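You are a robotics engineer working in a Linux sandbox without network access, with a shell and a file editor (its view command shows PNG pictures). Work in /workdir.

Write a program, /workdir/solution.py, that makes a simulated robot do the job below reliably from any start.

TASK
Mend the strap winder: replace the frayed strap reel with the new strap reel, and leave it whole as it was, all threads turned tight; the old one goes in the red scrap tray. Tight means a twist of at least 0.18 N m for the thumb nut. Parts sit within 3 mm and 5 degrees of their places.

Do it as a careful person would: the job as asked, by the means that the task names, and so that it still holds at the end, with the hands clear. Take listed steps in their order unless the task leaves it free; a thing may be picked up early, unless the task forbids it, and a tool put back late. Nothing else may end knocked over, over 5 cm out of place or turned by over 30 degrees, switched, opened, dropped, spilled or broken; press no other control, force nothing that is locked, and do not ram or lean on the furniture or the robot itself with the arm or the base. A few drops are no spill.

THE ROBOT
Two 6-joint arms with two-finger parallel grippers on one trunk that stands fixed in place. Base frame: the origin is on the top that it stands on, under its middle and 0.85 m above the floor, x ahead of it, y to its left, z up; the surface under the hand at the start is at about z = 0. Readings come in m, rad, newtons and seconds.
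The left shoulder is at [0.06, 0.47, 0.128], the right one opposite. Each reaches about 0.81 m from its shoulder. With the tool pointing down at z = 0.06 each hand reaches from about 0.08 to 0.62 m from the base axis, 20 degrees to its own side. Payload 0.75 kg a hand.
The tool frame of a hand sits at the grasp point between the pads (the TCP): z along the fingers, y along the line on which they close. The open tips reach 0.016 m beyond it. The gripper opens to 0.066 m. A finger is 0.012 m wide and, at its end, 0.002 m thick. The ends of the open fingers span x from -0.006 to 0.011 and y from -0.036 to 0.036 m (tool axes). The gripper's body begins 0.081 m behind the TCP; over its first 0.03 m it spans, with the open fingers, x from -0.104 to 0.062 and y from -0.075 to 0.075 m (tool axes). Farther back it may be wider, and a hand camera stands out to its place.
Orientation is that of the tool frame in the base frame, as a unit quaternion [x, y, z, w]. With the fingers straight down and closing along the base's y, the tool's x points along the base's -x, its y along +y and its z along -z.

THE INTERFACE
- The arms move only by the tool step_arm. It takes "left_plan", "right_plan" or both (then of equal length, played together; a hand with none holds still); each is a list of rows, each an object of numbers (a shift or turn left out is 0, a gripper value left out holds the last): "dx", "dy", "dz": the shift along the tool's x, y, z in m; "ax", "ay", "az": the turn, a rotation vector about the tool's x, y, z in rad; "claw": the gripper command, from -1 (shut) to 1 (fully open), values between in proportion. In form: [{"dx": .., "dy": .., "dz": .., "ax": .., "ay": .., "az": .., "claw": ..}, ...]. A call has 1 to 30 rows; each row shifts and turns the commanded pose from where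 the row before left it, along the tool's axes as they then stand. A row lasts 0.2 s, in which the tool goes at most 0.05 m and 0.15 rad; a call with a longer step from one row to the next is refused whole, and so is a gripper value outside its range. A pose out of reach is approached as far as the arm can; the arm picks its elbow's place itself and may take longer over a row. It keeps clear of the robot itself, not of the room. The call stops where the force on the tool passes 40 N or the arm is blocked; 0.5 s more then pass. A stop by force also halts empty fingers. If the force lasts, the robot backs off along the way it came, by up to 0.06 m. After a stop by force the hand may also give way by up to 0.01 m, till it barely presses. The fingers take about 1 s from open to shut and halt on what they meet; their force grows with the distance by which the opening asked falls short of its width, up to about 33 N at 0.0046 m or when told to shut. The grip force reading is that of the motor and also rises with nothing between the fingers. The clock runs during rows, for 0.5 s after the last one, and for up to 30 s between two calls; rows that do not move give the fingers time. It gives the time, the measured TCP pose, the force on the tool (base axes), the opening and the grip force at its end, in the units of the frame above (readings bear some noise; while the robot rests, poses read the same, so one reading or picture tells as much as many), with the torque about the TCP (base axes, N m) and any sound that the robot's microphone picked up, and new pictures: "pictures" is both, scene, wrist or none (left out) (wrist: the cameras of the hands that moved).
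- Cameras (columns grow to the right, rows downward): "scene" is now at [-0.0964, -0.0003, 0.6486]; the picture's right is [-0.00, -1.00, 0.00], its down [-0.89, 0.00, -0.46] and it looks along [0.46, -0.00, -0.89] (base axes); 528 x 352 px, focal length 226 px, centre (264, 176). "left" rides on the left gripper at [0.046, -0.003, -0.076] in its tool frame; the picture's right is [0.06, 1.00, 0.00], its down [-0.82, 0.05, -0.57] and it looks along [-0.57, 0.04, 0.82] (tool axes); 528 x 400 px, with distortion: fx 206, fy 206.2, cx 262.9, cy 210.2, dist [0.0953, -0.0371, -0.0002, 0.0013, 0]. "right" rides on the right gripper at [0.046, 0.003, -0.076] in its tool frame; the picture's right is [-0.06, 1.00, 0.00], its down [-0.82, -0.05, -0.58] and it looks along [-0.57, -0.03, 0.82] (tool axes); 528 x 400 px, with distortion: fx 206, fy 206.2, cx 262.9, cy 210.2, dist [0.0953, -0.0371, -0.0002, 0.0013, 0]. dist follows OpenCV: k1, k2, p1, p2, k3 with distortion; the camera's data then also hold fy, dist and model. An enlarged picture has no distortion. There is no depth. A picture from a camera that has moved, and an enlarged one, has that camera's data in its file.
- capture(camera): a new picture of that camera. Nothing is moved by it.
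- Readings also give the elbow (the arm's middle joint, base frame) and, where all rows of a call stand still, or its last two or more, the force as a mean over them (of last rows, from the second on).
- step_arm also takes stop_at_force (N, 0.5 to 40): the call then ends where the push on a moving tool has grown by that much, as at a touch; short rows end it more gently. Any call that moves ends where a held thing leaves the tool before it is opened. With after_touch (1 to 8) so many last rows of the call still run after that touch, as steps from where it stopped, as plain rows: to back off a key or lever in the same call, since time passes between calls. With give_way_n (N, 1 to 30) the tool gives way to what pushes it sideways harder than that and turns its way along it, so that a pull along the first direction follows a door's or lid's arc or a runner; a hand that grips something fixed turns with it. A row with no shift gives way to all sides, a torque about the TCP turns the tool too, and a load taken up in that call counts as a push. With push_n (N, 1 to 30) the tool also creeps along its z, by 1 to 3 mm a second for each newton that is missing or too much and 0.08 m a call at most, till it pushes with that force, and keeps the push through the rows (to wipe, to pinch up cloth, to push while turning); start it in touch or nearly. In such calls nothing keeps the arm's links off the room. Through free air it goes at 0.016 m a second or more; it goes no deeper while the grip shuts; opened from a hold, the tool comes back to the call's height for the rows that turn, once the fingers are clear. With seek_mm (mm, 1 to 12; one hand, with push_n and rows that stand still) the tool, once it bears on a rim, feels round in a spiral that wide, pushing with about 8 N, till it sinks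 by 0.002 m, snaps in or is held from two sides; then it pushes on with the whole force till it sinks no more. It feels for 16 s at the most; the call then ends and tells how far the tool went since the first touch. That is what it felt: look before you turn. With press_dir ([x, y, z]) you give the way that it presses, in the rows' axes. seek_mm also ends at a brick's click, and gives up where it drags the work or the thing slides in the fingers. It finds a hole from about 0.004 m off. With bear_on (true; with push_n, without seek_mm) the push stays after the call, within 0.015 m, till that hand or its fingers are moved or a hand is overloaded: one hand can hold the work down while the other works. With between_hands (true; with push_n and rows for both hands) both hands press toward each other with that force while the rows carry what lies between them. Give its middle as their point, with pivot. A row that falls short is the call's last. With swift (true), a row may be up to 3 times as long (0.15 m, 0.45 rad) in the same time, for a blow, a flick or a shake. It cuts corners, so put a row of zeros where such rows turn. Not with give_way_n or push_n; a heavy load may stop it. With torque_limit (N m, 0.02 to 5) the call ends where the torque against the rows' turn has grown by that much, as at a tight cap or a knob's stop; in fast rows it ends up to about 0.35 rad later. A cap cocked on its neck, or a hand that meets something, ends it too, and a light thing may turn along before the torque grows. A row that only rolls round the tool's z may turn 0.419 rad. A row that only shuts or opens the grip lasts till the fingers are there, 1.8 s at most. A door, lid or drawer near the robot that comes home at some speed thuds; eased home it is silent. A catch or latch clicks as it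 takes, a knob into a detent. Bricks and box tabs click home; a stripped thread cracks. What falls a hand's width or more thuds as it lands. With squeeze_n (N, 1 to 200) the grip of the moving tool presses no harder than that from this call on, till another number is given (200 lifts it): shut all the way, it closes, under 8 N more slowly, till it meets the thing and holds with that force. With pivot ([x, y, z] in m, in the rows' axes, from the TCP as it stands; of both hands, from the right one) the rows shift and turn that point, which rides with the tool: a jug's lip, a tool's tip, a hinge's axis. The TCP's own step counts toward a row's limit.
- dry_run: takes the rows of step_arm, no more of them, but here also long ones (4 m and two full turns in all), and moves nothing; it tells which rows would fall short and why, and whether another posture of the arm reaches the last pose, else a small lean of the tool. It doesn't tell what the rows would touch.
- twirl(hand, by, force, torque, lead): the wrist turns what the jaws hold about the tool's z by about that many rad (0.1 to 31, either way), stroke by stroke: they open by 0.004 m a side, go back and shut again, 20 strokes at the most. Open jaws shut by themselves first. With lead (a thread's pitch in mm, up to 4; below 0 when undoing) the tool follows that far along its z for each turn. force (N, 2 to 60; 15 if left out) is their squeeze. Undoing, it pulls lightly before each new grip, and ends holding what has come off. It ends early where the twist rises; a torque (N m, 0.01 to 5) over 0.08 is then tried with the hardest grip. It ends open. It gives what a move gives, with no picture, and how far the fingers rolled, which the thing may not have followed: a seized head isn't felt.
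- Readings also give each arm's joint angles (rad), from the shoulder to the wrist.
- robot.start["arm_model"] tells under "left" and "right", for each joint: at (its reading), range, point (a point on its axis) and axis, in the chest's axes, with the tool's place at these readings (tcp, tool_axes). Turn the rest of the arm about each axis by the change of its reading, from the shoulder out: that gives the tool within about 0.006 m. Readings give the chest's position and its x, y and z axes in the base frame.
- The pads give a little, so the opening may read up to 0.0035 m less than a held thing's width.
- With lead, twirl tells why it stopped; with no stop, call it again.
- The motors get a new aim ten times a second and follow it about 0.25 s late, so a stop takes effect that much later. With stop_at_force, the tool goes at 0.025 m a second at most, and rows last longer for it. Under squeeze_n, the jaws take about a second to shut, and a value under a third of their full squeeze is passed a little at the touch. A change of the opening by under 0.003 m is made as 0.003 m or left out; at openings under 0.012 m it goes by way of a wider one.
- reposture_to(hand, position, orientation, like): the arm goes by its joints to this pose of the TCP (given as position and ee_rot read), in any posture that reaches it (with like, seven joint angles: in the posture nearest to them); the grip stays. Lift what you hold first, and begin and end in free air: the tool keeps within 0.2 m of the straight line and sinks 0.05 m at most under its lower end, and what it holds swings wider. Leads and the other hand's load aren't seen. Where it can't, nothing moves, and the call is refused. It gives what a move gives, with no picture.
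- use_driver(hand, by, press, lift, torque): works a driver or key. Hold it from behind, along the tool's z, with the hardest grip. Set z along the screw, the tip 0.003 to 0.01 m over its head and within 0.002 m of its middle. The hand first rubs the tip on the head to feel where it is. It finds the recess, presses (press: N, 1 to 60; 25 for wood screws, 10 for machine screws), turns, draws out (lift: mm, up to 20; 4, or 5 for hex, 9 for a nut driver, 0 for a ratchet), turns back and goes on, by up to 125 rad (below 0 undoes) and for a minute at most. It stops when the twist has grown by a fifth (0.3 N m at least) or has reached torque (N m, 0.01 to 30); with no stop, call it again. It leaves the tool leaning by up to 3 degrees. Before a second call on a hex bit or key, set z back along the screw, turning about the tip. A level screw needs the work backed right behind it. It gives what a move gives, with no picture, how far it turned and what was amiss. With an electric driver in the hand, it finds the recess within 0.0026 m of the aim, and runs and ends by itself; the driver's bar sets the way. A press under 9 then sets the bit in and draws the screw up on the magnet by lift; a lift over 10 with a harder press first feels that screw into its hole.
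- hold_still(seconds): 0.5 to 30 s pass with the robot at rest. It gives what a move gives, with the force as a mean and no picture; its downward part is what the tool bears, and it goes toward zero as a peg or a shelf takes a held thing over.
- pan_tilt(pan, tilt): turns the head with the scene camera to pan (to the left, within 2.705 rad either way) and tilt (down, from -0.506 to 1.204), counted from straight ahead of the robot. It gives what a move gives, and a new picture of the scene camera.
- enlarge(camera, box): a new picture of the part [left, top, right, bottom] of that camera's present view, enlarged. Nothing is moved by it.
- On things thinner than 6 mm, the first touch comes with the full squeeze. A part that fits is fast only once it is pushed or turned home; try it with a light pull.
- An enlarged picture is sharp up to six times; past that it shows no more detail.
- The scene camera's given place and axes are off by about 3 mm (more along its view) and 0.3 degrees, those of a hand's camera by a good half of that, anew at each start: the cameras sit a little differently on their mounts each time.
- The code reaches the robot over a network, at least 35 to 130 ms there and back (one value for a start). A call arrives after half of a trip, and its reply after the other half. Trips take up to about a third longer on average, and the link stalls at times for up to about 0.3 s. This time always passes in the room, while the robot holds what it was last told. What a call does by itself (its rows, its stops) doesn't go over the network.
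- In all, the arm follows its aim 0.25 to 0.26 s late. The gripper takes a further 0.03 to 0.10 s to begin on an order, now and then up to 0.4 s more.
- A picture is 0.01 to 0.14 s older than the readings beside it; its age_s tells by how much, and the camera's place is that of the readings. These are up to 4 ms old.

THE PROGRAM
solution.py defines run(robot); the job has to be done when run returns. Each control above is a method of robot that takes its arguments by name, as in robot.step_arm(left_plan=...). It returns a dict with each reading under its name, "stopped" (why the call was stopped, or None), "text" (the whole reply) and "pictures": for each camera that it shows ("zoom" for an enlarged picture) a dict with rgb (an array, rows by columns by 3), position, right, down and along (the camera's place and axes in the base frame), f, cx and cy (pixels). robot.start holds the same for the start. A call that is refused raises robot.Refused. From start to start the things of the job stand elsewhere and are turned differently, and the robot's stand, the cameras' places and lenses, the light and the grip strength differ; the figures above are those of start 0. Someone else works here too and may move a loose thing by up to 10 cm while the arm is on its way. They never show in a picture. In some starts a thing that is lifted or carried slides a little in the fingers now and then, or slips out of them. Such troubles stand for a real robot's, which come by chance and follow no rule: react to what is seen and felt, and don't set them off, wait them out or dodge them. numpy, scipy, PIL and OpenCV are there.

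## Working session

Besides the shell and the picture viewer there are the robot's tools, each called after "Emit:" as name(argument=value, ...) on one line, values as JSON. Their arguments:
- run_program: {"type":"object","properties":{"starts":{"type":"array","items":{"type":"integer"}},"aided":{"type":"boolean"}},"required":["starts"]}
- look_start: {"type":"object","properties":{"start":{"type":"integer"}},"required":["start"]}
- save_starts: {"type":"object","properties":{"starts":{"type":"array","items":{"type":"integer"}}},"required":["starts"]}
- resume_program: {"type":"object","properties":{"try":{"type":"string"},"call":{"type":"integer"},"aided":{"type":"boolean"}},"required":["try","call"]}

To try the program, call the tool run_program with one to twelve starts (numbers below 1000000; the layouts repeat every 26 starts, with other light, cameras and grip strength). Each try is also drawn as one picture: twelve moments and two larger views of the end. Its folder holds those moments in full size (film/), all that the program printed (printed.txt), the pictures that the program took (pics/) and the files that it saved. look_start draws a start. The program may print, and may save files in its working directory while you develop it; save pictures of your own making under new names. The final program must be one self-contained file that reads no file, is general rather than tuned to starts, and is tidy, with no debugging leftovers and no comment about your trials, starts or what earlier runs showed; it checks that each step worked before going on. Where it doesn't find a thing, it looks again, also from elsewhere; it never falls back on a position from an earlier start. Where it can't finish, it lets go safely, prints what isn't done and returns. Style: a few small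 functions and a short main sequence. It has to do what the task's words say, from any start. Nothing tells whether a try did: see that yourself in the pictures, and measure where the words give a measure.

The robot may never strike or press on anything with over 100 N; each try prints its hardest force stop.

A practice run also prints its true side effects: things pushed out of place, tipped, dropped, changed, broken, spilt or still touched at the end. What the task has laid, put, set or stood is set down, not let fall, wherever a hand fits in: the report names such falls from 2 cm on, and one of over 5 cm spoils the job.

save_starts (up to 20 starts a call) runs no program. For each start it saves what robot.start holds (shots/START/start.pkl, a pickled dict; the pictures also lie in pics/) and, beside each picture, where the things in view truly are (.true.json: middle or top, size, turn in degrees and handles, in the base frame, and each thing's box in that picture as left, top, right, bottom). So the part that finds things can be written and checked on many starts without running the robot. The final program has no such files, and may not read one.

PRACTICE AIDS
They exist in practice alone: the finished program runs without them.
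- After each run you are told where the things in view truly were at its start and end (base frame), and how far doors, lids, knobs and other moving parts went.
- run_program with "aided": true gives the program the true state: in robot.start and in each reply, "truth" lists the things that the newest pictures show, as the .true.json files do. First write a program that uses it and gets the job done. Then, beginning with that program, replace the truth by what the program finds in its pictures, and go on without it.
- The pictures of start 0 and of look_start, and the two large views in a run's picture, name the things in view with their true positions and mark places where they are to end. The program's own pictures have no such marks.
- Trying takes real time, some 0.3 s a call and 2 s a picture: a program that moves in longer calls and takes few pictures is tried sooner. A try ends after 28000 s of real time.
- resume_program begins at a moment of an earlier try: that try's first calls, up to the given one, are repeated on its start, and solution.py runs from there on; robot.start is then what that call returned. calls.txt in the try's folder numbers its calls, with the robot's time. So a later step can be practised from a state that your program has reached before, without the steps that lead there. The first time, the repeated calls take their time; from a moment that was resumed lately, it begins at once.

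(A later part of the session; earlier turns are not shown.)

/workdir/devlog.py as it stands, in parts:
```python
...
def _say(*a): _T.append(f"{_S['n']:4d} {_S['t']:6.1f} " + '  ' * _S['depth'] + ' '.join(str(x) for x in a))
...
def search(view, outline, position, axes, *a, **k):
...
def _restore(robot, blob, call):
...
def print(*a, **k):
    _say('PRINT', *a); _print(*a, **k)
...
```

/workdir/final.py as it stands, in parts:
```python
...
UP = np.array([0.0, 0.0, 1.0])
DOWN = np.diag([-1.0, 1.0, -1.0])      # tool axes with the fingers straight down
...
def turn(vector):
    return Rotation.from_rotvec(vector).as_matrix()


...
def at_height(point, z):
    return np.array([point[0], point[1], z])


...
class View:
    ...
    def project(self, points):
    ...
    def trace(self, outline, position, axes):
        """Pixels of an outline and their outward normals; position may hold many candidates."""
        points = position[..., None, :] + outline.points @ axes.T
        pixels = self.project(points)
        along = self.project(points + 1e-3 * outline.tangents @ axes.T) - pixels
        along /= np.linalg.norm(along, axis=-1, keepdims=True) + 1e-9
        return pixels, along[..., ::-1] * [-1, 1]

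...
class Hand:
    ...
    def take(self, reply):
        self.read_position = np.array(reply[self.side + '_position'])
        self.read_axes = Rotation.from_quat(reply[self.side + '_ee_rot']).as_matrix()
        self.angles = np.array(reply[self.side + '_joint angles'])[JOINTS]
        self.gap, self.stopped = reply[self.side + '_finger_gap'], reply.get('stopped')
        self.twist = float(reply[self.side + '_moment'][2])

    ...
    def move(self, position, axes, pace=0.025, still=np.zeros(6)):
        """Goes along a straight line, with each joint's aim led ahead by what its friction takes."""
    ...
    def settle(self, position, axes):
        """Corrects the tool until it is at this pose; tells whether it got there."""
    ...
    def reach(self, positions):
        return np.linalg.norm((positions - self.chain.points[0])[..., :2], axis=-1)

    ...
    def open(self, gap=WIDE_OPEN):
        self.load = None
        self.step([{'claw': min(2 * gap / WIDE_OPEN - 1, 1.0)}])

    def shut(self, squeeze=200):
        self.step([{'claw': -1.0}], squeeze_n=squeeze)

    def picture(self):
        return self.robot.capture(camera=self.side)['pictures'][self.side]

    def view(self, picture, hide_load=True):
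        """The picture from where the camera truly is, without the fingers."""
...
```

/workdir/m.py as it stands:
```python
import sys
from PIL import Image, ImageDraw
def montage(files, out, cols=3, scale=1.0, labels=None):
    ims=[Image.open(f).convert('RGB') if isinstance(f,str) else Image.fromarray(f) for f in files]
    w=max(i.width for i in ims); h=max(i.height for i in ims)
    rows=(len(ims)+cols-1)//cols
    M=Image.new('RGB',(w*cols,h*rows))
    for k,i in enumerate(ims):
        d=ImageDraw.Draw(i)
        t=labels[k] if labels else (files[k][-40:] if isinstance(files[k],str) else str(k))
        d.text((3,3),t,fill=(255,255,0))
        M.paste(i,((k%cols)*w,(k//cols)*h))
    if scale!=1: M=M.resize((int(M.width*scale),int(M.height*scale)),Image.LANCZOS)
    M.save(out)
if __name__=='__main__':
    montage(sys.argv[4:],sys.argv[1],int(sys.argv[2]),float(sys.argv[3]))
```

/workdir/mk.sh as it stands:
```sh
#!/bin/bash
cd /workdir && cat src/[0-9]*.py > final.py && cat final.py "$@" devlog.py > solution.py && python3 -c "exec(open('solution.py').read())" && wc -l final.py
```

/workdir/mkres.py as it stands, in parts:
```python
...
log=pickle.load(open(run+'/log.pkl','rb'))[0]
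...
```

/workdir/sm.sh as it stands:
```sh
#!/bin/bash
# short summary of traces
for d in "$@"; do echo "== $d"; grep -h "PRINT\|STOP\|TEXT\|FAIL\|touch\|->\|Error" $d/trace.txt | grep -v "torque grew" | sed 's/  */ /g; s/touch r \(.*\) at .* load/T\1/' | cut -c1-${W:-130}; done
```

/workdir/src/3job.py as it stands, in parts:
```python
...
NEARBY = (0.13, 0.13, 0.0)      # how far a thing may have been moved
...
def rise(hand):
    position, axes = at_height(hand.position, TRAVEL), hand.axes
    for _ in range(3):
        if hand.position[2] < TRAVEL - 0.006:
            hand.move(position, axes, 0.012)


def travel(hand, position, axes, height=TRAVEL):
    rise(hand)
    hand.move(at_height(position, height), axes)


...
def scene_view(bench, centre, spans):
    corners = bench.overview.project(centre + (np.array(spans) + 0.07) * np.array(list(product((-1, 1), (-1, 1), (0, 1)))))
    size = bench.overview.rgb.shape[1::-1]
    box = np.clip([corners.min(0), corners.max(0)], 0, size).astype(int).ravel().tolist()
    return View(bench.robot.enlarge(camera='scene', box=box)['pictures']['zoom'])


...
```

```bash
cd /workdir && for s in 29 31 36; do echo == $s; n=$(grep -n "held thing" runs/021_start$s/trace.txt | head -1 | cut -d: -f1); sed -n "$((n-5)),$((n+16))p" runs/021_start$s/trace.txt | sed 's/  */ /g' | cut -c1-170; done
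```

```text
== 29
 72 132.5 mv r [366.1 -12.3 73.3] err [ 0.5 -0.1 4.4] [ 0. -0.3 0.1] F [ 2.9 5.5 -0.4] gap 0.0648
 73 133.5 mv r [366.1 -12.3 73.3] err [-0.3 -1.1 -2.8] [ 0.1 -0.2 -0.4] F [3.9 6.4 0.4] gap 0.0648
 74 135.3 shut 0.0432 24.2 Mz -0.11 at [364.8 -12.9 71.4]
 74 135.3 put_aside right
 74 135.3 carry right [ 133.9 -121.9 0. ] 
 75 137.7 STOP stopped in row 7 (right hand): the held thing left the tool; the commanded pose is now the measured one
 75 137.7 mv r [364.8 -12.9 137. ] err [1.2 0.2 4.7] [ 0.6 -0.7 0. ] F [3.2 5.5 2.3] gap 0.0
 75 137.7 PRINT Trying again: the cover slipped out of the fingers.
 75 137.7 pick right cover
 76 138.7 mv r [365.1 -11.8 137. ] err [-0.7 -1.7 4.1] [0. 0.2 0.1] F [-4.5 -7.1 -1.7] gap 0.0
 77 138.7 see sight COVER q0.65 s0.43 at [366.9 -11.8 105.3] d [ 1.7 0. -9.8] rot [0.2 0.1 0.5] true [363. -11. 55.] y-90.0 t8 
 79 143.1 mv r [369.4 -11.8 157.8] err [-1.1 0.5 -1.4] [-0.1 0. 0.1] F [-3.8 -6.1 -2.7] gap 0.0648
 80 143.1 see sight COVER q0.54 s0.76 at [367.4 -9.1 102.6] d [ 0.5 2.7 -2.7] rot [0.8 1.6 0.1] true [363. -11. 55.] y-90.0 t8 FAIL
 81 144.4 mv r [366.9 -11.8 137. ] err [ 0.2 -0.3 -4.8] [-0.1 0.4 0. ] F [4.6 8.4 1.8] gap 0.0648
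 82 144.4 see sight COVER q0.61 s0.65 at [367.5 21.3 99.4] d [ 0.6 33.1 -5.9] rot [ 1.9 -1.8 -0. ] true [363. -11. 55.] y-90.0 t8 FAIL
 82 144.4 find right cover [366.9 -11.8 9. ] 
 83 144.4 see find COVER q0.36 s1.00 at [366.2 -16.8 9. ] d [-0.7 -5. 0. ] rot [-0. -0. -0.2] true [363. -11. 55.] y-90.0 t8 FAIL
 84 149.4 mv r [ 200. -350. 250.] err [-3.2 -3.2 3.3] [ 1. -0.8 0.2] F [1.2 1.6 2. ] gap 0.0648
 85 149.4 see find COVER q0.40 s1.00 at [443.8 -8.2 9. ] d [76.9 3.6 -0. ] rot [-0. 0. -0.] true [363. -11. 55.] y-90.0 t8 FAIL
 86 152.2 mv r [ 300. -200. 300.] err [ 2.5 1.3 -3.8] [-0.6 0.8 -0.2] F [-1.6 -3.4 -3.2] gap 0.0648
 87 152.2 see find COVER q0.60 s0.75 at [363. -1.9 9. ] d [-3.8 9.9 -0. ] rot [0. 0. 0.1] true [363. -11. 55.] y-90.0 t8 FAIL
 88 154.2 mv r [ 300. -280. 300.] err [-0.1 -0.7 1.7] [ 0.2 -0.3 -0. ] F [2.8 2.4 1.7] gap 0.0648
== 31
 79 133.3 see sight COVER q0.95 s0.74 at [363.6 -7.9 45. ] d [ 0.2 -0.3 -0.5] rot [0.1 0.1 0.1] true [362. -12. 45.] y-90.0 t0 
 80 135.1 mv r [366.1 -7.9 73.5] err [ 1.2 -0.1 1.8] [ 0.4 0. -0. ] F [3.8 5.8 0.4] gap 0.065
 81 137.0 shut 0.0432 28.9 Mz -0.09 at [367. -8. 74.9]
 81 137.0 put_aside right
 81 137.0 carry right [ 223.8 -123. 9. ] 
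 82 138.8 STOP stopped in row 6 (right hand): the held thing left the tool; the commanded pose is now the measured one
 82 138.8 mv r [367. -8. 137.] err [ 0.4 -0.2 -3.6] [-0.2 -0.2 -0.1] F [-0.6 -1.4 -1.2] gap 0.0
 82 138.8 PRINT Trying again: the cover slipped out of the fingers.
 82 138.8 pick right cover
 83 139.7 mv r [364.1 -8.2 137. ] err [-2.4 -0. -4.3] [-0.3 0.1 0. ] F [-0.5 -3. -1.2] gap 0.0
 84 139.7 see sight COVER q0.76 s0.39 at [366.3 -25.8 95.6] d [ 2.2 -17.6 -7.9] rot [-0.2 -0.4 -0. ] true [362. -13. 45.] y-90.0 t0 
 86 142.8 mv r [368.8 -25.8 148.1] err [ 1.5 -1.9 -6.6] [-0.5 0.5 -0.1] F [5.5 7. 0.7] gap 0.0646
 87 142.8 see sight COVER q0.58 s0.75 at [368.4 -29.9 93.3] d [ 2.1 -4.1 -2.2] rot [ 0.1 -0.6 -0. ] true [362. -13. 45.] y-90.0 t0 FAIL
 88 144.1 mv r [366.3 -25.8 137. ] err [-0.7 1.5 -0.2] [-0. 0.2 0.2] F [5.1 6.6 0.8] gap 0.0646
 89 144.1 see sight COVER q0.59 s0.75 at [366.7 -26.9 88.4] d [ 0.4 -1.1 -7.1] rot [-0.1 -2.9 -0. ] true [362. -13. 45.] y-90.0 t0 FAIL
 89 144.1 find right cover [366.3 -25.8 9. ] 
 90 144.1 see find COVER q0.48 s1.00 at [387.2 -6.7 9. ] d [20.9 19.1 -0. ] rot [-0. 0. 0.2] true [362. -13. 45.] y-90.0 t0 FAIL
 91 148.8 mv r [ 200. -350. 250.] err [-3.5 -2.3 2.1] [ 1.1 -0.8 -0. ] F [1.2 1. 0.1] gap 0.0646
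 92 148.8 see find COVER q0.46 s1.00 at [387.3 -6.7 9. ] d [21. 19.1 0. ] rot [0. 0. 0.2] true [362. -13. 45.] y-90.0 t0 FAIL
 93 151.5 mv r [ 300. -200. 300.] err [ 1.3 1.5 -2.7] [-0.6 0.7 -0.1] F [-1.9 -2.2 -2.9] gap 0.0646
 94 151.5 see find COVER q0.62 s0.69 at [366.6 23.1 9. ] d [ 0.3 48.9 -0. ] rot [0. 0. 0.] true [362. -13. 45.] y-90.0 t0 FAIL
 95 153.3 mv r [ 300. -280. 300.] err [-0.4 -1. 1.2] [ 0.2 -0.2 -0.2] F [2.6 2.3 2.4] gap 0.0646
== 36
 72 126.5 mv r [364.3 -11.4 73.8] err [ 0.6 -1.9 -0.1] [ 0.4 -0.5 -0. ] F [4.5 6.5 0.2] gap 0.0646
 73 127.5 mv r [364.4 -11.7 73.6] err [-1.5 0.3 0.2] [0.3 0.2 0.2] F [ 1.9 1.7 -1. ] gap 0.0646
 74 129.2 shut 0.0432 29.8 Mz -0.08 at [362.8 -11.4 74.2]
 74 129.2 put_aside right
 74 129.2 carry right [ 222.1 -121.9 9. ] 
 75 131.4 STOP stopped in row 7 (right hand): the held thing left the tool; the commanded pose is now the measured one
 75 131.4 mv r [362.8 -11.4 137. ] err [-0.2 2.7 7.4] [ 0.8 -0.7 -0.2] F [2.7 4.6 1.4] gap 0.0
 75 131.4 PRINT Trying again: the cover slipped out of the fingers.
 75 131.4 pick right cover
 76 132.4 mv r [361.9 -8.3 137. ] err [-1.3 -1.6 0.9] [-0.1 0.1 0.3] F [-2.3 -3.8 -0.9] gap 0.0
 77 132.4 see sight COVER q0.64 s0.41 at [364.6 -9.9 107.3] d [ 2.7 -1.6 -8.2] rot [0. 0.3 0.7] true [362. -12. 45.] y-89.0 t0 FAIL
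 77 132.4 find right cover [361.9 -8.3 9. ] 
 78 132.4 see find COVER q0.47 s1.00 at [385.6 -19.1 9. ] d [ 23.7 -10.8 -0. ] rot [0. 0. 0.8] true [362. -12. 45.] y-89.0 t0 FAIL
 79 137.1 mv r [ 200. -350. 250.] err [-2. 0.1 0.7] [ 0.6 -0.7 0. ] F [1.8 1.4 2.1] gap 0.0
 80 137.1 see find COVER q0.48 s1.00 at [385.6 -19.2 9. ] d [ 23.7 -10.9 -0. ] rot [-0. -0. 0.8] true [362. -12. 45.] y-89.0 t0 FAIL
 81 139.8 mv r [ 300. -200. 300.] err [ 5.8 0.2 -5.5] [-0.5 0.8 0.2] F [-2.5 -3.4 -2.2] gap 0.0
 82 139.8 see find COVER q0.63 s0.73 at [365. 18.5 9. ] d [ 3. 26.8 0. ] rot [ 0. -0. 1.2] true [362. -12. 45.] y-89.0 t0 FAIL
 83 141.7 mv r [ 300. -280. 300.] err [-4.2 -0.5 3. ] [ 0.3 -0.2 0. ] F [2.5 2.4 2.2] gap 0.0
 84 141.7 see find COVER q0.62 s0.75 at [367.2 34. 9. ] d [ 5.3 42.4 0. ] rot [ 0. -0. 1.2] true [362. -12. 45.] y-89.0 t0 FAIL
 85 144.2 mv r [ 300. -120. 300.] err [ 0.5 0.3 -4.3] [-0.6 0.2 -0.4] F [-2.7 -4.2 -3.7] gap 0.0
 86 144.2 see find COVER q0.66 s0.70 at [365.4 4.8 9. ] d [ 3.5 13.2 0. ] rot [ 0. -0. 1.5] true [362. -12. 45.] y-89.0 t0 
 87 147.1 mv r [365.4 4.8 137. ] err [1.6 1.8 1.5] [-0.4 0.1 0.2] F [-1.9 -4.4 -1. ] gap 0.0
```

```bash
cd /workdir && ./sm.sh runs/021_start37 | head -50
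```

```text
== runs/021_start37
 74 126.2 T(0.0,) [ 364.7 -185.1 6.3] F [1.6 0. 0.5]
 74 126.2 -> -2.7
 94 156.2 T(0.0,) [ 226.9 -120. 9.2] F [0.5 0.5 4.4]
 94 156.2 -> 0.2
 112 183.5 T(0.0,) [226.7 -4. 10.9] F [-0.1 3.2 2.2]
 112 183.5 -> 1.9
 127 206.4 STOP stopped in row 8 (left hand): the held thing left the tool; the commanded pose is now the measured one
 127 206.4 PRINT Trying again: the frayed reel slipped out of the fingers.
 130 208.5 see sight OLD_REEL q0.44 s0.69 at [256. 0.8 69.4] d [ 30.5 4.3 -12.6] rot [-0.9 -1.7 0. ] true [224. -1. 9.] y-90.0 t0 
 131 208.5 see find OLD_REEL q0.55 s1.00 at [226.5 -3.8 9. ] d [ 0.9 -0.4 0. ] rot [ 0. -0. -0.] true [224. -1. 9.] y-90.0 t0 FAIL
 151 240.5 T(0.0,) [399.2 169.7 14.5] F [-0.7 0.3 3.7]
 151 240.5 -> 1.1
 178 279.8 T(0.0,) [367. -12.6 63.7] F [2.5 2.7 3.6]
 180 284.5 T(0.0,) [366. -14.5 45. ] F [-0.5 1.4 1. ]
 180 284.5 -> 32.0
 183 290.4 T(0.002,) [365.9 -13.5 15.1] F [1.2 3.9 5.8]
 183 290.4 -> 2.1
 185 294.4 T(0.003,) [366.4 -14.2 14.3] F [-0.2 0.6 4.9]
 185 294.4 -> 1.3
 198 311.7 STOP stopped in row 10 (right hand): the held thing left the tool; the commanded pose is now the measured one
 198 311.7 TEXT ['heard: thud']
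 198 311.7 PRINT Trying again: the cover slipped out of the fingers.
 200 312.7 see sight COVER q0.59 s0.38 at [ 231.7 -146.1 98.7] d [ 4.1 -24.4 -10.3] rot [0.1 0.2 1. ] true [ 227. -118. 9.] y-88.0
 220 338.5 T(0.0,) [367.5 -11.3 74.2] F [2.7 4.6 4.2]
 222 343.3 T(0.0,) [365.5 -15.4 50.2] F [-0.7 2.2 0.6]
 222 343.3 -> 5.2
 224 347.4 T(0.002,) [365.8 -14.3 44.9] F [2.5 3.5 9.5]
 224 347.4 -> -0.1
 233 356.9 see sight NUT q0.00 s1.00 at [ 371.7 -192.9 8.1] d [ 6.8 -7.3 -0.7] rot [ 0.1 0.2 -11.1] true [ 310. -278. 9.] y-97.0 t
 236 360.2 see sight NUT q0.03 s1.00 at [ 388.6 -157.2 6.1] d [23.7 28.4 -2.7] rot [ 0.8 0.3 -6.7] true [ 310. -278. 9.] y-97.0 t1
 255 388.4 T(0.0,) [365. -12.2 76.7] F [0.6 2.3 2.8]
 354 560.9 -> 37.5
 394 601.7 -> 70.0
 454 667.6 -> 60.0
 495 708.6 -> 42.5
 535 748.6 -> 52.5
 576 790.5 -> 55.0
 617 831.9 -> 35.0
 617 831.9 PRINT Stopped: the thumb nut did not get tight.
 716 979.4 T(0.0,) [366.2 -12.8 75.8] F [ 0.5 -0.1 1.4]
 808 1157.2 -> 52.5
 850 1200.0 -> 62.5
 890 1244.0 -> 50.0
 933 1286.9 -> 62.5
 998 1359.0 -> 87.5
1032 1412.6 PRINT Stopped: the thumb nut could not be gripped on its stud.
1208 1691.5 see sight NUT q0.55 s1.00 at [381. -19.4 40.8] d [ 14.2 -5.6 -27.4] rot [-0.1 -0.4 -7.4] true [368. -11. 75.] y17.0 t1
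1209 1691.5 see find NUT q0.55 s1.00 at [498.3 -37.6 9. ] d [131.4 -23.8 0. ] rot [ 0. 0. -0.] true [368. -11. 75.] y17.0 t144 FAI
1211 1696.3 see find NUT q0.57 s1.00 at [ 483.2 -108.7 9. ] d [116.4 -94.9 0. ] rot [-0. 0. 0.] true [368. -11. 75.] y17.0 t144 FA
```

```bash
cd /workdir && awk '$1>=228 && $1<=262' runs/021_start37/trace.txt | sed 's/  */ /g' | cut -c1-190; grep -n "NUT" runs/021_start37/trace.txt | sed -n 1,8p | sed 's/  */ /g' | cut -c1-190; awk '$1>=68 && $1<=77' runs/021_start37/trace.txt | sed 's/  */ /g' | cut -c1-190; cat dbg.py
```

```text
 228 351.5 mv r [368.3 -15.3 137. ] err [-1.4 -0.9 -3.9] [ 0.1 0.3 -0.7] F [-4.7 -5.7 -2.1] gap 0.0631
 229 353.7 mv r [ 364.7 -185.1 137. ] err [ 4.3 -1.7 0.7] [ 0.1 0. -0.4] F [3.1 2.9 0.2] gap 0.0631
 230 353.7 see sight NUT q0.89 s1.00 at [ 364.9 -185.6 8.8] d [ 0.2 -0.5 2.5] rot [-0. -0.2 13.3] true [ 362. -184. 9.] y44.0 t0 
 232 356.9 mv r [ 367.4 -185.6 53.8] err [-2.9 1.5 2.5] [ 0.3 0.2 -0.1] F [0.4 0.7 1.8] gap 0.054
 233 356.9 see sight NUT q0.00 s1.00 at [ 371.7 -192.9 8.1] d [ 6.8 -7.3 -0.7] rot [ 0.1 0.2 -11.1] true [ 310. -278. 9.] y-97.0 t180 FAIL
 234 359.3 mv r [ 364.5 -184. 137. ] err [-0.9 -1.3 -1. ] [-0.1 0.1 0.1] F [ 0.4 -0.1 -2.2] gap 0.054
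 235 360.2 mv r [ 364.9 -185.6 137. ] err [0.8 1.2 1.6] [ 0.3 -0.4 0.2] F [ 2.4 2.6 -1.5] gap 0.054
 236 360.2 see sight NUT q0.03 s1.00 at [ 388.6 -157.2 6.1] d [23.7 28.4 -2.7] rot [ 0.8 0.3 -6.7] true [ 310. -278. 9.] y-97.0 t180 FAIL
 236 360.2 find right thumb nut [ 364.9 -185.6 9. ] 
 237 360.2 see find NUT q0.74 s1.00 at [ 310.6 -282.1 9. ] d [-54.3 -96.5 -0. ] rot [ 0. 0. -0.] true [ 310. -278. 9.] y-97.0 t180 
 238 364.8 mv r [ 310.6 -282.1 137. ] err [-0.1 0.8 0.5] [ 0.6 -0.3 -0.1] F [2.7 2.1 0.7] gap 0.054
 239 364.8 see sight NUT q0.98 s1.00 at [ 313.3 -278.2 -0.5] d [ 2.7 3.8 -9.5] rot [-6.8 -0.9 -7.6] true [ 310. -278. 9.] y-97.0 t180 
 241 368.0 mv r [ 313.3 -275.7 44.5] err [-0.8 0.5 -1.6] [-0.3 0.2 -0. ] F [ 0.9 -0.3 0.9] gap 0.054
 242 368.0 see sight NUT q0.92 s1.00 at [ 312.4 -279.2 1.9] d [-0.9 -1. 2.4] rot [-8.1 -1.1 -1.3] true [ 310. -278. 9.] y-97.0 t180 
 243 369.8 mv r [ 312.4 -276.7 22.9] err [-0.3 -0.4 1.3] [-0. 0.2 0.1] F [-0.1 0.4 1.2] gap 0.054
 244 371.0 shut 0.0327 32.9 Mz 0.01 at [ 311.5 -277.1 23. ]
 244 371.0 slip_over_stud right
 244 371.0 carry right [365.9 -14.4 80.5] 
 245 373.8 mv r [ 311.5 -277.1 137. ] err [-0.1 -1.9 -1.4] [ 0.2 -0.1 0. ] F [-0.6 0.3 -1.4] gap 0.0327
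 246 377.7 mv r [367.9 -13.5 137. ] err [-0.4 0.5 -3.2] [-0.9 -0.1 0.3] F [-4.4 -6.6 -2.3] gap 0.0319
 247 377.7 see inspect NUT q0.92 s0.79 at [365.3 -13. 113.3] d [-0.2 1.2 0.6] rot [ -1.3 9.2 -11.8] true [363. -10. 117.] y168.0 t178 
 248 379.1 mv r [364.7 -14.8 131.1] err [-1.1 0.4 -4.5] [-0.3 0.3 -0.1] F [4.3 7.2 0.9] gap 0.0319
 249 380.9 mv r [364.7 -14.8 114.6] err [-1.3 0.7 0.7] [-0.3 0.3 0.1] F [ 3.5 5.1 -0.8] gap 0.0319
 250 382.3 mv r [364.7 -14.8 107.1] err [-0.1 -1.3 -0.5] [-0.3 -0.4 -0.1] F [1.8 4.2 0. ] gap 0.0319
 251 382.3 see inspect NUT q0.94 s0.78 at [365.4 -15.9 86.5] d [-0.5 -0. 0.5] rot [ 0.1 0.2 -11.9] true [361. -12. 91.] y168.0 t170 
 251 382.3 see align CLOSED_CASE q0.94 s0.56 at [363.8 -14.6 7.8] d [-2.1 -0.2 -1.2] rot [ 0. 0.1 -0. ] true [363. -12. 9.] y-90.0 t0 
 252 383.6 mv r [365.2 -14.9 107.9] err [ 0.3 -1.3 0.1] [-0.1 0.2 -0. ] F [-0.6 -1.4 -2.4] gap 0.0319
 253 384.5 mv r [365.1 -14.9 108. ] err [1.4 0.4 0.8] [ 0.6 -0.3 0.2] F [ 2.3 1.9 -0.3] gap 0.0319
 254 385.5 mv r [365.2 -14.8 108.8] err [-0.9 0.9 -0.1] [ 0.2 0.7 -0.1] F [2.4 3.7 0. ] gap 0.0319
 255 388.4 touch r (0.0,) at [364.2 -12.9 96.8] load [365. -12.2 76.7] F [0.6 2.3 2.8]
 255 388.4 let_go right
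 256 389.4 run_down 
 257 392.0 roll -3.915 went -3.901 Mz -0.02 at [363.9 -13.5 95.5] F [-0.2 -0.1 0.3] gap 0.0521
 258 393.1 mv r [364.1 -16.2 95. ] err [ 2.6 -1.1 -1.9] [-0.2 -0.4 0.5] F [-3.3 -4.8 -1.4] gap 0.0521
 259 394.1 mv r [364.5 -16.3 93.1] err [ 0.4 0.3 -0.4] [0.2 0.7 0. ] F [-2.3 -5.4 -0.2] gap 0.0521
 260 396.1 shut 0.0338 8.0 Mz -0.05 at [362.8 -13.3 92.8]
 261 400.2 roll 5.7 went 5.681 Mz 0.06 at [363.1 -12.9 92.7] F [-1.9 -0.4 0.1] gap 0.0331
57: 57 102.8 see sight NUT q0.99 s1.00 at [366.3 -14.2 73.8] d [ 0.5 0.2 -0.2] rot [-0.3 -0.4 10.4] true [363. -12. 74.] y40.0 t0 
60: 60 105.1 see sight NUT q0.99 s1.00 at [366.2 -14.1 74.2] d [-0.1 0.1 0.4] rot [ 0.3 -0.5 0.5] true [363. -12. 74.] y40.0 t0 
70: 68 114.7 see inspect NUT q1.00 s0.76 at [ 364.5 -184.1 119.3] d [ 0.1 0.1 -0.9] rot [-0.3 -0.2 12.6] true [ 362. -183. 122.] y43.0 t1 
291: 230 353.7 see sight NUT q0.89 s1.00 at [ 364.9 -185.6 8.8] d [ 0.2 -0.5 2.5] rot [-0. -0.2 13.3] true [ 362. -184. 9.] y44.0 t0 
293: 233 356.9 see sight NUT q0.00 s1.00 at [ 371.7 -192.9 8.1] d [ 6.8 -7.3 -0.7] rot [ 0.1 0.2 -11.1] true [ 310. -278. 9.] y-97.0 t180 FAIL
296: 236 360.2 see sight NUT q0.03 s1.00 at [ 388.6 -157.2 6.1] d [23.7 28.4 -2.7] rot [ 0.8 0.3 -6.7] true [ 310. -278. 9.] y-97.0 t180 FAIL
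298: 237 360.2 see find NUT q0.74 s1.00 at [ 310.6 -282.1 9. ] d [-54.3 -96.5 -0. ] rot [ 0. 0. -0.] true [ 310. -278. 9.] y-97.0 t180 
300: 239 364.8 see sight NUT q0.98 s1.00 at [ 313.3 -278.2 -0.5] d [ 2.7 3.8 -9.5] rot [-6.8 -0.9 -7.6] true [ 310. -278. 9.] y-97.0 t180 
 68 114.7 see inspect NUT q1.00 s0.76 at [ 364.5 -184.1 119.3] d [ 0.1 0.1 -0.9] rot [-0.3 -0.2 12.6] true [ 362. -183. 122.] y43.0 t1 
 68 114.7 set_down right [ 365.7 -184.4 9. ]
 69 116.9 mv r [ 368.3 -184.9 67.6] err [ 1.5 -1.1 1.1] [-0.3 0.2 -0.1] F [0.5 0.2 0.8] gap 0.0319
 69 116.9 lower right [ 365.7 -184.4 9. ] 
 70 118.7 mv r [ 368.3 -184.9 56.7] err [-1.1 1. -1.2] [ 0.2 -0.3 0. ] F [0.3 1. 1.4] gap 0.0319
 71 120.5 mv r [ 368.3 -184.9 43.5] err [ 0.6 -1.3 -0.7] [-0.1 0.1 0. ] F [-1.5 -0.1 0.6] gap 0.0319
 72 122.2 mv r [ 368.3 -184.9 30.8] err [-0.1 1. 0.8] [ 0.1 -0.3 0.2] F [0.4 0. 1.8] gap 0.0319
 73 123.2 mv r [ 368.3 -184.9 29.6] err [-1.1 -0.6 0.1] [-0.8 -0.3 -0.2] F [-0.3 -1.6 1.2] gap 0.0319
 74 126.2 touch r (0.0,) at [ 367.1 -185.3 24.9] load [ 364.7 -185.1 6.3] F [1.6 0. 0.5]
 74 126.2 -> -2.7
 74 126.2 let_go right
 76 130.1 mv r [ 366.8 -185.8 137. ] err [-1.3 1.7 -2.4] [-0.2 0. 0.1] F [-0.1 -0.9 -2. ] gap 0.0521
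 76 130.1 take_off_cover 
 76 130.1 pick right cover
 77 132.4 mv r [365.9 -14.4 137. ] err [ 0.4 -0.2 0.2] [-0.4 -0.3 0. ] F [-5.1 -5.3 -1.6] gap 0.0521
import sys,pickle,glob,cv2,numpy as np
from m import montage
run='runs/'+sys.argv[1]; P=pickle.load(open(run+'/log.pkl','rb'))[1]
sel=sys.argv[2:]
def want(p):
    return any((s.isdigit() and int(s)==p[0]) or s in (p[1],p[2]) or ('-' in s and int(s.split('-')[0])<=p[0]<=int(s.split('-')[1])) for s in sel)
ims=[cv2.imdecode(np.frombuffer(p[3],np.uint8),1)[...,::-1].copy() for p in P if want(p)][:12]
montage(ims,'v/a.png',min(3,len(ims)),labels=['']*len(ims)); print(len(ims))
```

```bash
cd /workdir && python3 dbg.py 021_start37 230 233 237 239 242 247
```

```text
6
```

View /workdir/v/a.png

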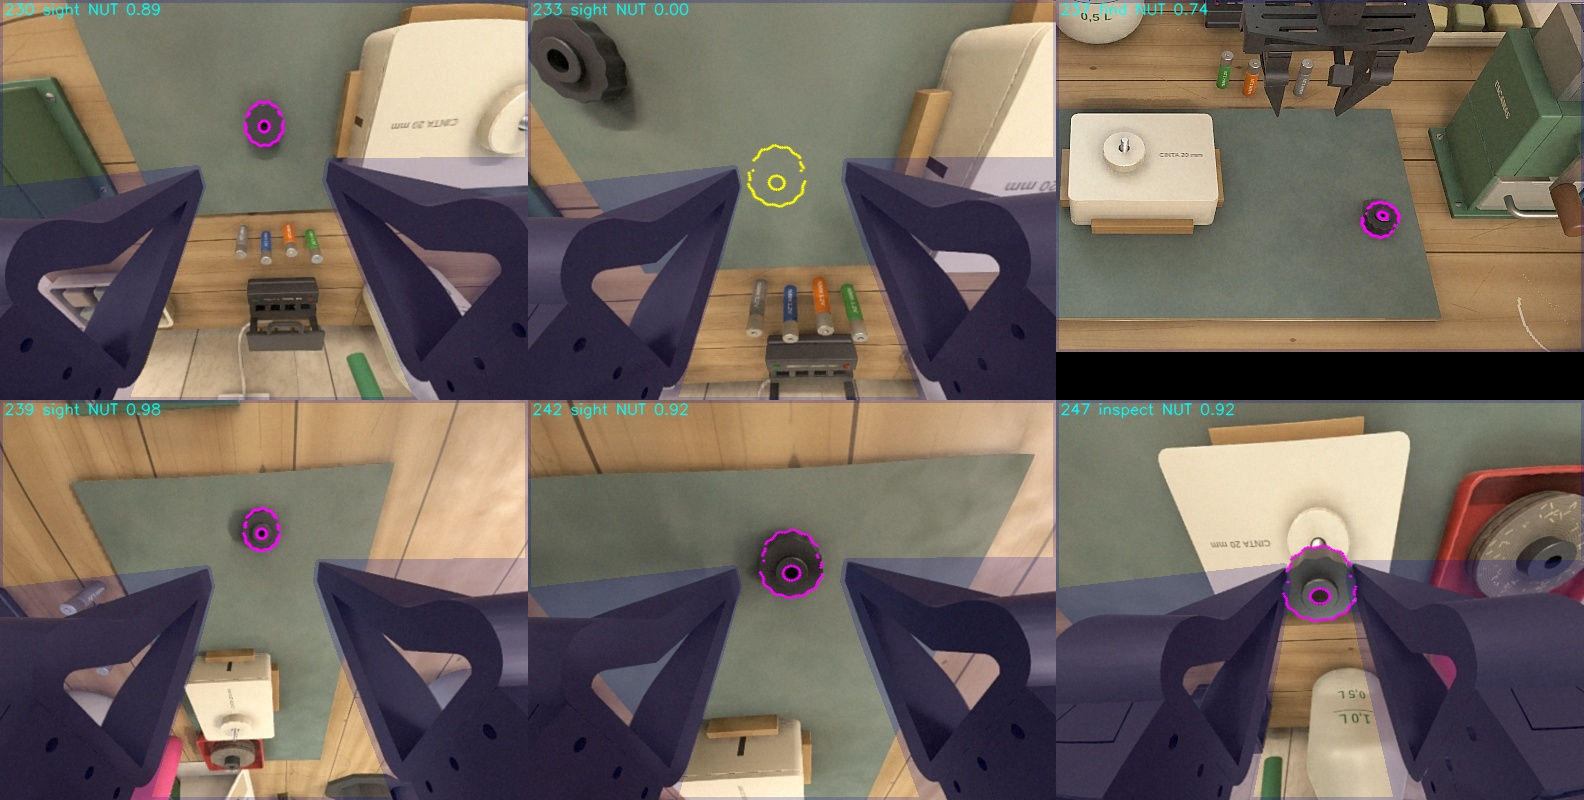

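```bash
cd /workdir && for f in runs/02[01]_*/trace.txt; do grep -n "held thing" $f | cut -d: -f1 | while read n; do echo "== $f"; sed -n "$((n-4)),$((n+2))p" $f | grep "shut\|mv\|STOP\|carry\|TEXT" | sed 's/  */ /g; s/; the commanded.*//' | cut -c1-130; done; done; python3 - <<'E'
import glob,re
for f in sorted(glob.glob('runs/02[01]_*/trace.txt')):
    L=[l for l in open(f) if 'see inspect' in l]
    print(f.split('/')[1], ' '.join(l.split()[4][:3]+':'+re.search(r' d \[(.*?)\]',l).group(1).split()[-1] for l in L))
E
```

```text
== runs/020_start17/trace.txt
 116 202.3 mv l [189.2 5.2 48.4] err [ 0.6 0.4 -1.8] [0.1 0.5 0.1] F [ 0.5 -3.3 3.3] gap 0.0531
 117 203.5 shut 0.0315 32.0 Mz 0.01 at [189.4 6.3 46.4]
 117 203.5 carry left [350.7 122.2 9. ] 
 118 205.3 STOP stopped in row 6 (left hand): the held thing left the tool
 118 205.3 mv l [189.4 6.3 137. ] err [ -1.3 3.6 -32.5] [0.7 0.4 0.1] F [ 0. -0.6 -2.9] gap 0.0
== runs/020_start3/trace.txt
 97 168.9 mv r [370.5 -14. 137. ] err [-0.8 -0.9 -3.7] [-0.3 -0. -0.1] F [-3.7 -5.2 -2.9] gap 0.0315
 98 170.9 mv r [230.3 -4.7 137. ] err [-1.9 1.4 0.8] [-0.1 -0.5 0.6] F [ 2.1 6. -1.4] gap 0.0315
 100 173.0 STOP stopped in row 6 (right hand): the held thing left the tool
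 100 173.0 mv r [230. -5. 87.8] err [0.3 1.1 5.4] [ 0.8 -0.3 -0.2] F [0. 1.6 1. ] gap 0.0
== runs/020_start9/trace.txt
 170 279.4 shut 0.0432 25.3 Mz 0.02 at [ 414.8 -190.3 35.6]
 170 279.4 carry right [368.6 -10.2 80.5] 
 171 281.9 STOP stopped in row 10 (right hand): the held thing left the tool
 171 281.9 mv r [ 414.8 -190.3 137. ] err [ 0.4 -0.5 -1. ] [-0.3 0.3 -0. ] F [ 0.5 0.2 -2.6] gap 0.0094
== runs/021_start29/trace.txt
 73 133.5 mv r [366.1 -12.3 73.3] err [-0.3 -1.1 -2.8] [ 0.1 -0.2 -0.4] F [3.9 6.4 0.4] gap 0.0648
 74 135.3 shut 0.0432 24.2 Mz -0.11 at [364.8 -12.9 71.4]
 74 135.3 carry right [ 133.9 -121.9 0. ] 
 75 137.7 STOP stopped in row 7 (right hand): the held thing left the tool
 75 137.7 mv r [364.8 -12.9 137. ] err [1.2 0.2 4.7] [ 0.6 -0.7 0. ] F [3.2 5.5 2.3] gap 0.0
== runs/021_start31/trace.txt
 80 135.1 mv r [366.1 -7.9 73.5] err [ 1.2 -0.1 1.8] [ 0.4 0. -0. ] F [3.8 5.8 0.4] gap 0.065
 81 137.0 shut 0.0432 28.9 Mz -0.09 at [367. -8. 74.9]
 81 137.0 carry right [ 223.8 -123. 9. ] 
 82 138.8 STOP stopped in row 6 (right hand): the held thing left the tool
 82 138.8 mv r [367. -8. 137.] err [ 0.4 -0.2 -3.6] [-0.2 -0.2 -0.1] F [-0.6 -1.4 -1.2] gap 0.0
== runs/021_start36/trace.txt
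 73 127.5 mv r [364.4 -11.7 73.6] err [-1.5 0.3 0.2] [0.3 0.2 0.2] F [ 1.9 1.7 -1. ] gap 0.0646
 74 129.2 shut 0.0432 29.8 Mz -0.08 at [362.8 -11.4 74.2]
 74 129.2 carry right [ 222.1 -121.9 9. ] 
 75 131.4 STOP stopped in row 7 (right hand): the held thing left the tool
 75 131.4 mv r [362.8 -11.4 137. ] err [-0.2 2.7 7.4] [ 0.8 -0.7 -0.2] F [2.7 4.6 1.4] gap 0.0
== runs/021_start37/trace.txt
 125 203.2 mv l [224.2 -3.2 48.6] err [-0.4 -1. -0.4] [-0.2 0.2 0.3] F [ 0.7 -0.5 1.6] gap 0.0528
 126 204.4 shut 0.0315 32.6 Mz 0.06 at [223.7 -3.8 47.1]
 126 204.4 carry left [400.7 168.5 9. ] 
 127 206.4 STOP stopped in row 8 (left hand): the held thing left the tool
 127 206.4 mv l [223.7 -3.8 137. ] err [ -1. -0.5 -16.5] [ 0.5 0.2 -0.3] F [ 0.4 -0.4 -1.6] gap 0.0
== runs/021_start37/trace.txt
 197 309.2 shut 0.0429 32.5 Mz -0.01 at [ 228.6 -121. 35.5]
 197 309.2 carry right [365.9 -14.4 80.5] 
 198 311.7 STOP stopped in row 10 (right hand): the held thing left the tool
 198 311.7 TEXT ['heard: thud']
 198 311.7 mv r [ 228.6 -121. 137. ] err [ 0. -0.7 -0.7] [-0. -0.3 0.3] F [ 0.3 -0.6 -2.5] gap 0.0163
020_start12 NUT:-0.4 COV:0.3 OLD:0.7 OLD:0.1 NEW:-0.1 NEW:-0.1 COV:-0.2 COV:-0.6 NUT:-0.6 NUT:-0.1
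020_start17 NUT:-0.1 COV:0.2 OLD:0.4 OLD:0.1 NEW:-0.1 NEW:0.2 COV:0.1 COV:-0.1 NUT:-0.9 NUT:-0.9
020_start24 NUT:0.1 COV:-0.1 OLD:-0.5 OLD:0.4 NEW:0. NEW:-0.3 COV:-0.2 COV:-0. NUT:-0.9 NUT:-0.6
020_start3 NUT:0.5 COV:-2. OLD:0.6 OLD:-0.1 OLD:-0. NEW:-0.1 NEW:-0. COV:0.2 COV:-2.5 NUT:-1. NUT:-0.2
020_start7 NUT:-0.3 COV:0.2 OLD:-0.2 OLD:0.1 NEW:-0.2 NEW:-0.4 COV:0. COV:-0.2 NUT:-0.7 NUT:-0.4
020_start9 NUT:0.1 COV:0.1 OLD:-0.7 OLD:0.6 NEW:-0.4 NEW:-0.2 COV:0.3 COV:0.1 NUT:-1.6 NUT:-0.6
021_start29 NUT:-0.2
021_start30 NUT:0.4 COV:0.2 OLD:0.1 OLD:-0.3 NEW:-0.1 NEW:0.3 COV:0.3 COV:-0.2 NUT:-0.3 NUT:-0.7
021_start31 NUT:1.1
021_start32 NUT:-0. COV:-0. OLD:0.1 OLD:-0.5 NEW:0. NEW:0.3 COV:-0.2 COV:-0.1 NUT:-0.2 NUT:-0.4
021_start34 NUT:-0.7 COV:-0.4 OLD:0.8 OLD:0.4 NEW:0. NEW:-0. COV:0. COV:0.1 NUT:-0.3 NUT:0.1
021_start36 NUT:-0.6
021_start37 NUT:-0.9 COV:0.6 OLD:-0.3 OLD:0.8 NEW:-0.3 NEW:0.3 COV:-0.4 COV:0.6 NUT:0.6 NUT:0.5 NUT:1.3 NUT:0.2
021_start39 NUT:0.2 COV:0.2 OLD:0.1 OLD:0.3 NEW:0. NEW:-0.2 COV:0. COV:-0.1 NUT:-0.8 NUT:0.1
```

```bash
cd /workdir && python3 dbg.py 021_start29 80 85 87 && cp v/a.png v/a1.png && python3 dbg.py 021_start37 200 201 202 203 204 205 206 && python3 -c "
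from PIL import Image
a=Image.open('v/a1.png');b=Image.open('v/a.png').crop((0,0,1584,400));c=Image.new('RGB',(1584,800));c.paste(a,(0,0));c.paste(b,(0,400));c.save('v/a.png')"; python3 - <<'E'
import glob,re
import numpy as np
for f in sorted(glob.glob('runs/0[12][0189]_*/trace.txt')):
    last={}
    for l in open(f):
        m=re.search(r'see \w+ (\w+) .*true \[(.*?)\] y(\S+) t(\d+)',l)
        if m:
            p=np.array(m.group(2).split(),float); k=m.group(1)
            if k in last and 'sight' in l and p[2]<15 and last[k][0][2]<15 and np.linalg.norm(p-last[k][0])>10: print(f,l.split()[0],k,last[k],p,m.group(3),m.group(4))
            last[k]=(p,m.group(3))
E
```

```text
3
4
runs/018_start1/trace.txt 216 NUT (array([200.,  48.,   9.]), '41.0') [235. 106.   9.] 41.0 0
runs/019_start1/trace.txt 216 NUT (array([200.,  48.,   9.]), '41.0') [235. 106.   9.] 41.0 0
runs/020_start24/trace.txt 143 NEW_REEL (array([ 254., -282.,    9.]), '152.0') [ 214. -274.    9.] 150.0 0
runs/021_start37/trace.txt 233 NUT (array([ 362., -184.,    9.]), '44.0') [ 310. -278.    9.] -97.0 180
```

View /workdir/v/a.png

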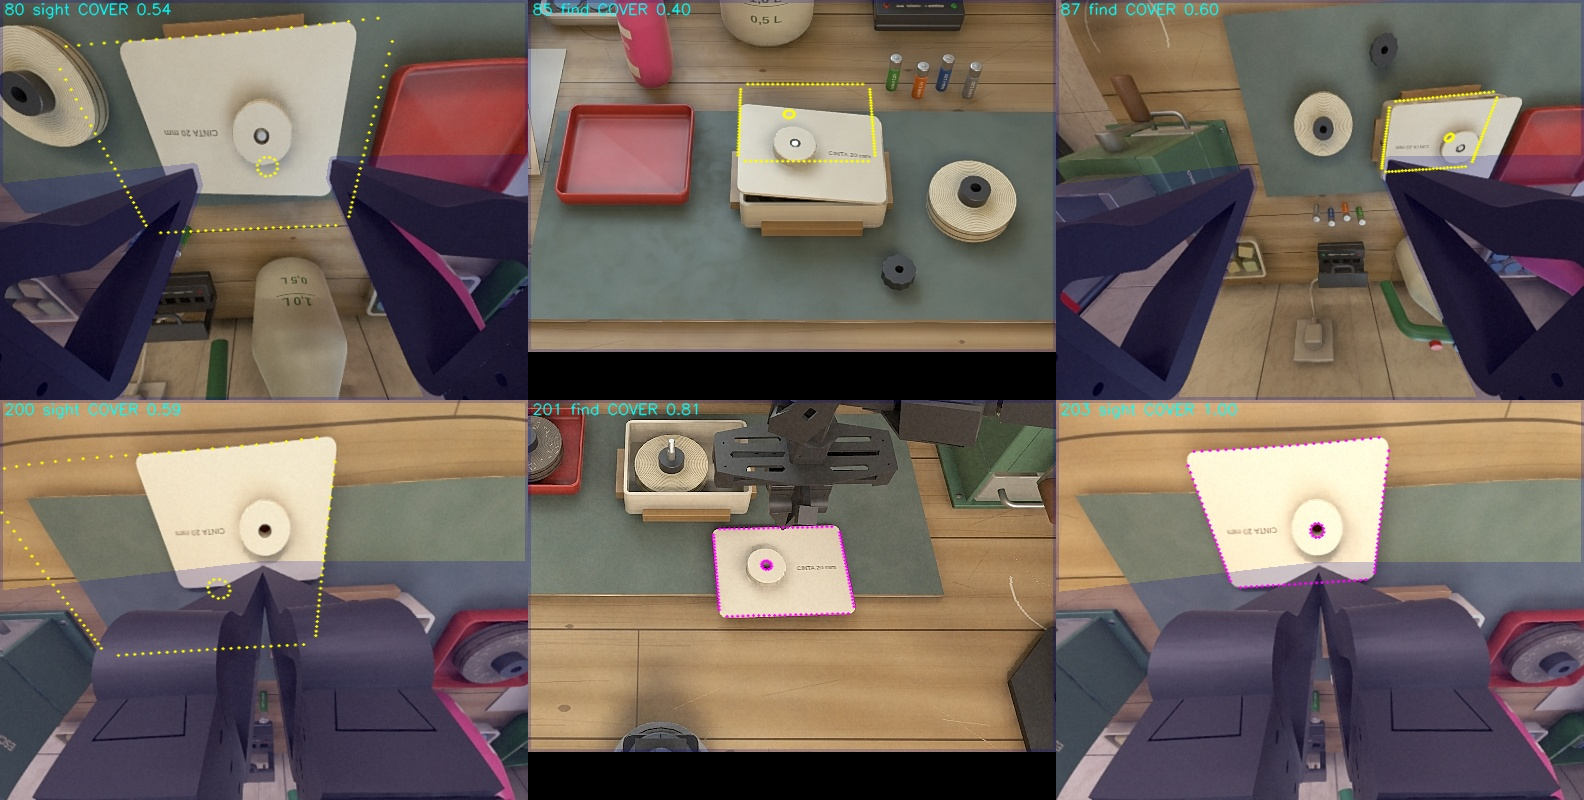

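```bash
cd /workdir && cat mkres.py e12.py m.py; ls runs/021_start37 runs/021_start37/pics | head -20; grep -n "fit_and_tighten_nut" runs/021_start37/trace.txt; python3 -c "
import pickle
L=pickle.load(open('runs/021_start37/log.pkl','rb'))[0]
print([t for t in L[239][2]['truth'] if 'nut' in t['name']])"
```

```text
import sys,pickle,glob,base64,os
run='runs/'+sys.argv[1]; call=int(sys.argv[2])
log=pickle.load(open(run+'/log.pkl','rb'))[0]
snap=pickle.load(open(run+'/snaps.pkl','rb'))[call] if os.path.exists(run+'/snaps.pkl') else pickle.load(open(run+'/state.pkl','rb'))
ov=[d['pictures']['scene'] for n,k,d in log if n=='pan_tilt'][0]
blob=base64.b64encode(pickle.dumps(({k:v for k,v in log[0][2].items() if k not in('pictures','truth')},snap,ov))).decode()
open('res.py','w').write(f"\n_BLOB={blob!r}\n_CALL={call}\n")
def run(robot):
    b=_restore(robot,_BLOB,_CALL); H=hand=b.right; H.take(robot.start); nut=b.nut
    tip,axes=b.winder.position+UP*STUD_TIP,b.winder.axes
    def tr(tag):
        p=H.picture(); t=_S['truth']; a=H.load_pose[0]-tip; inspect(H,p); align(H,b.winder,p)
        _say('RES',tag,'read',a*1000,'seen',(H.load_pose[0]-tip)*1000,'true',(np.array(t['thumb nut']['centre'])-t['winder case']['centre']-[0,.019,.0445])*1000,'tilt',t['thumb nut']['tilt'])
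    pick(b,H,nut); carry(H,tip,axes)
    for method in ('seek','circle'):
        for off in [(2,0),(-2,0),(0,2),(0,-2),(2,2),(-2,-2)]:
            t=tip+np.r_[off,0]/1000
            hand.move(*hand.carrying(t + UP * 0.03, axes), 0.008); descend(H,t+UP*.006,axes); tr(f'{method} {off} above')
            if method=='seek':
                t0=_S['t']; H.step([{}]*5,push_n=4,seek_mm=9); H.aim=H.angles.copy(); _say('RES time',_S['t']-t0)
            else:
                for r in (0,.002,.003,.004,.005):
                    H.touch(r)
                    if H.load_pose[0][2]<tip[2]-.0035: break
                _say('RES radius',r)
            tr('     end'); H.move(H.position+UP*.012,H.axes,.004)
import sys
from PIL import Image, ImageDraw
def montage(files, out, cols=3, scale=1.0, labels=None):
    ims=[Image.open(f).convert('RGB') if isinstance(f,str) else Image.fromarray(f) for f in files]
    w=max(i.width for i in ims); h=max(i.height for i in ims)
    rows=(len(ims)+cols-1)//cols
    M=Image.new('RGB',(w*cols,h*rows))
    for k,i in enumerate(ims):
        d=ImageDraw.Draw(i)
        t=labels[k] if labels else (files[k][-40:] if isinstance(files[k],str) else str(k))
        d.text((3,3),t,fill=(255,255,0))
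        M.paste(i,((k%cols)*w,(k//cols)*h))
    if scale!=1: M=M.resize((int(M.width*scale),int(M.height*scale)),Image.LANCZOS)
    M.save(out)
if __name__=='__main__':
    montage(sys.argv[4:],sys.argv[1],int(sys.argv[2]),float(sys.argv[3]))
runs/021_start37:
calls.txt
film
film.png
log.pkl
pics
printed.txt
snaps.pkl
solution.py
trace.txt

runs/021_start37/pics:
000_left.json
000_left.png
000_right.json
000_right.png
000_scene.json
000_scene.png
001_left.json
001_left.png
287: 227  349.7 fit_and_tighten_nut 
[{'name': 'thumb nut', 'centre': [0.31, -0.278, 0.018], 'size': [0.034, 0.034, 0.018], 'yaw': -97.0, 'tilt': 180, 'foot_top_z': [0.009, 0.027]}]
```

```bash
cd /workdir && python3 mkres.py 021_start37 227 && cat > e13.py <<'E'
def run(robot):
    import pickle
    b=_restore(robot,_BLOB,_CALL); H=b.right; H.take(robot.start); H.aim=H.angles.copy(); nut=b.nut
    off=np.array([.0028,-.002,0]); shots=[]
    def truth():
        robot.capture(camera='scene'); return dict(_S['truth']['thumb nut'])
    def shot(tag,t):
        v=H.view(H.picture()); shots.append((tag,t,v.rgb.astype(np.uint8),v.position,v.axes,v.focal,v.centre,v.dist,v.clear))
    def zoom(tag,t):
        u=H.view(H.picture()).project(np.array(t['centre'])+off)
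        box=np.clip([u[0]-66,u[1]-50,u[0]+66,u[1]+50],0,[528,400,528,400]).astype(int).tolist()
        v=H.view(robot.enlarge(camera='right',box=box)['pictures']['zoom']); shots.append((tag,t,v.rgb.astype(np.uint8),v.position,v.axes,v.focal,v.centre,v.dist,v.clear))
    try:
      for k,(h,pitch) in enumerate([(.137,0),(.137,0),(.137,.1),(.1,0),(.137,.6),(.1,.9),(.137,0),(.137,0),(.08,0),(.137,0),(.137,0),(0,0)]):
        rise(H); H.open(); t=truth(); _say('RES',k,t); p=np.array(t['centre'])+off
        v=scene_view(b,at_height(p,.009),NEARBY); shots.append((f'{k} scene',t,v.rgb.astype(np.uint8),v.position,v.axes,v.focal,v.centre,v.dist,v.clear))
        if not h or H.reach(p)>.58: break
        travel(H,p,DOWN); shot(f'{k} high',t)
        H.move(p+UP*.04,DOWN,.015); shot(f'{k} low',t); zoom(f'{k} zoom',t)
        H.settle(p+[.0025,0,.012],DOWN); H.shut(); _say('RES gap',H.gap)
        travel(H,np.array([.31,-.2,0]),DOWN); H.move(np.array([.31,-.2,h]),turn([0,pitch,0])@DOWN); H.open(); robot.hold_still(seconds=2)
        H.move(np.array([.31,-.2,.137]),DOWN)
    finally: pickle.dump(shots,open('shots.pkl','wb'))
E
./mk.sh res.py e13.py
```

```text
982 final.py
```

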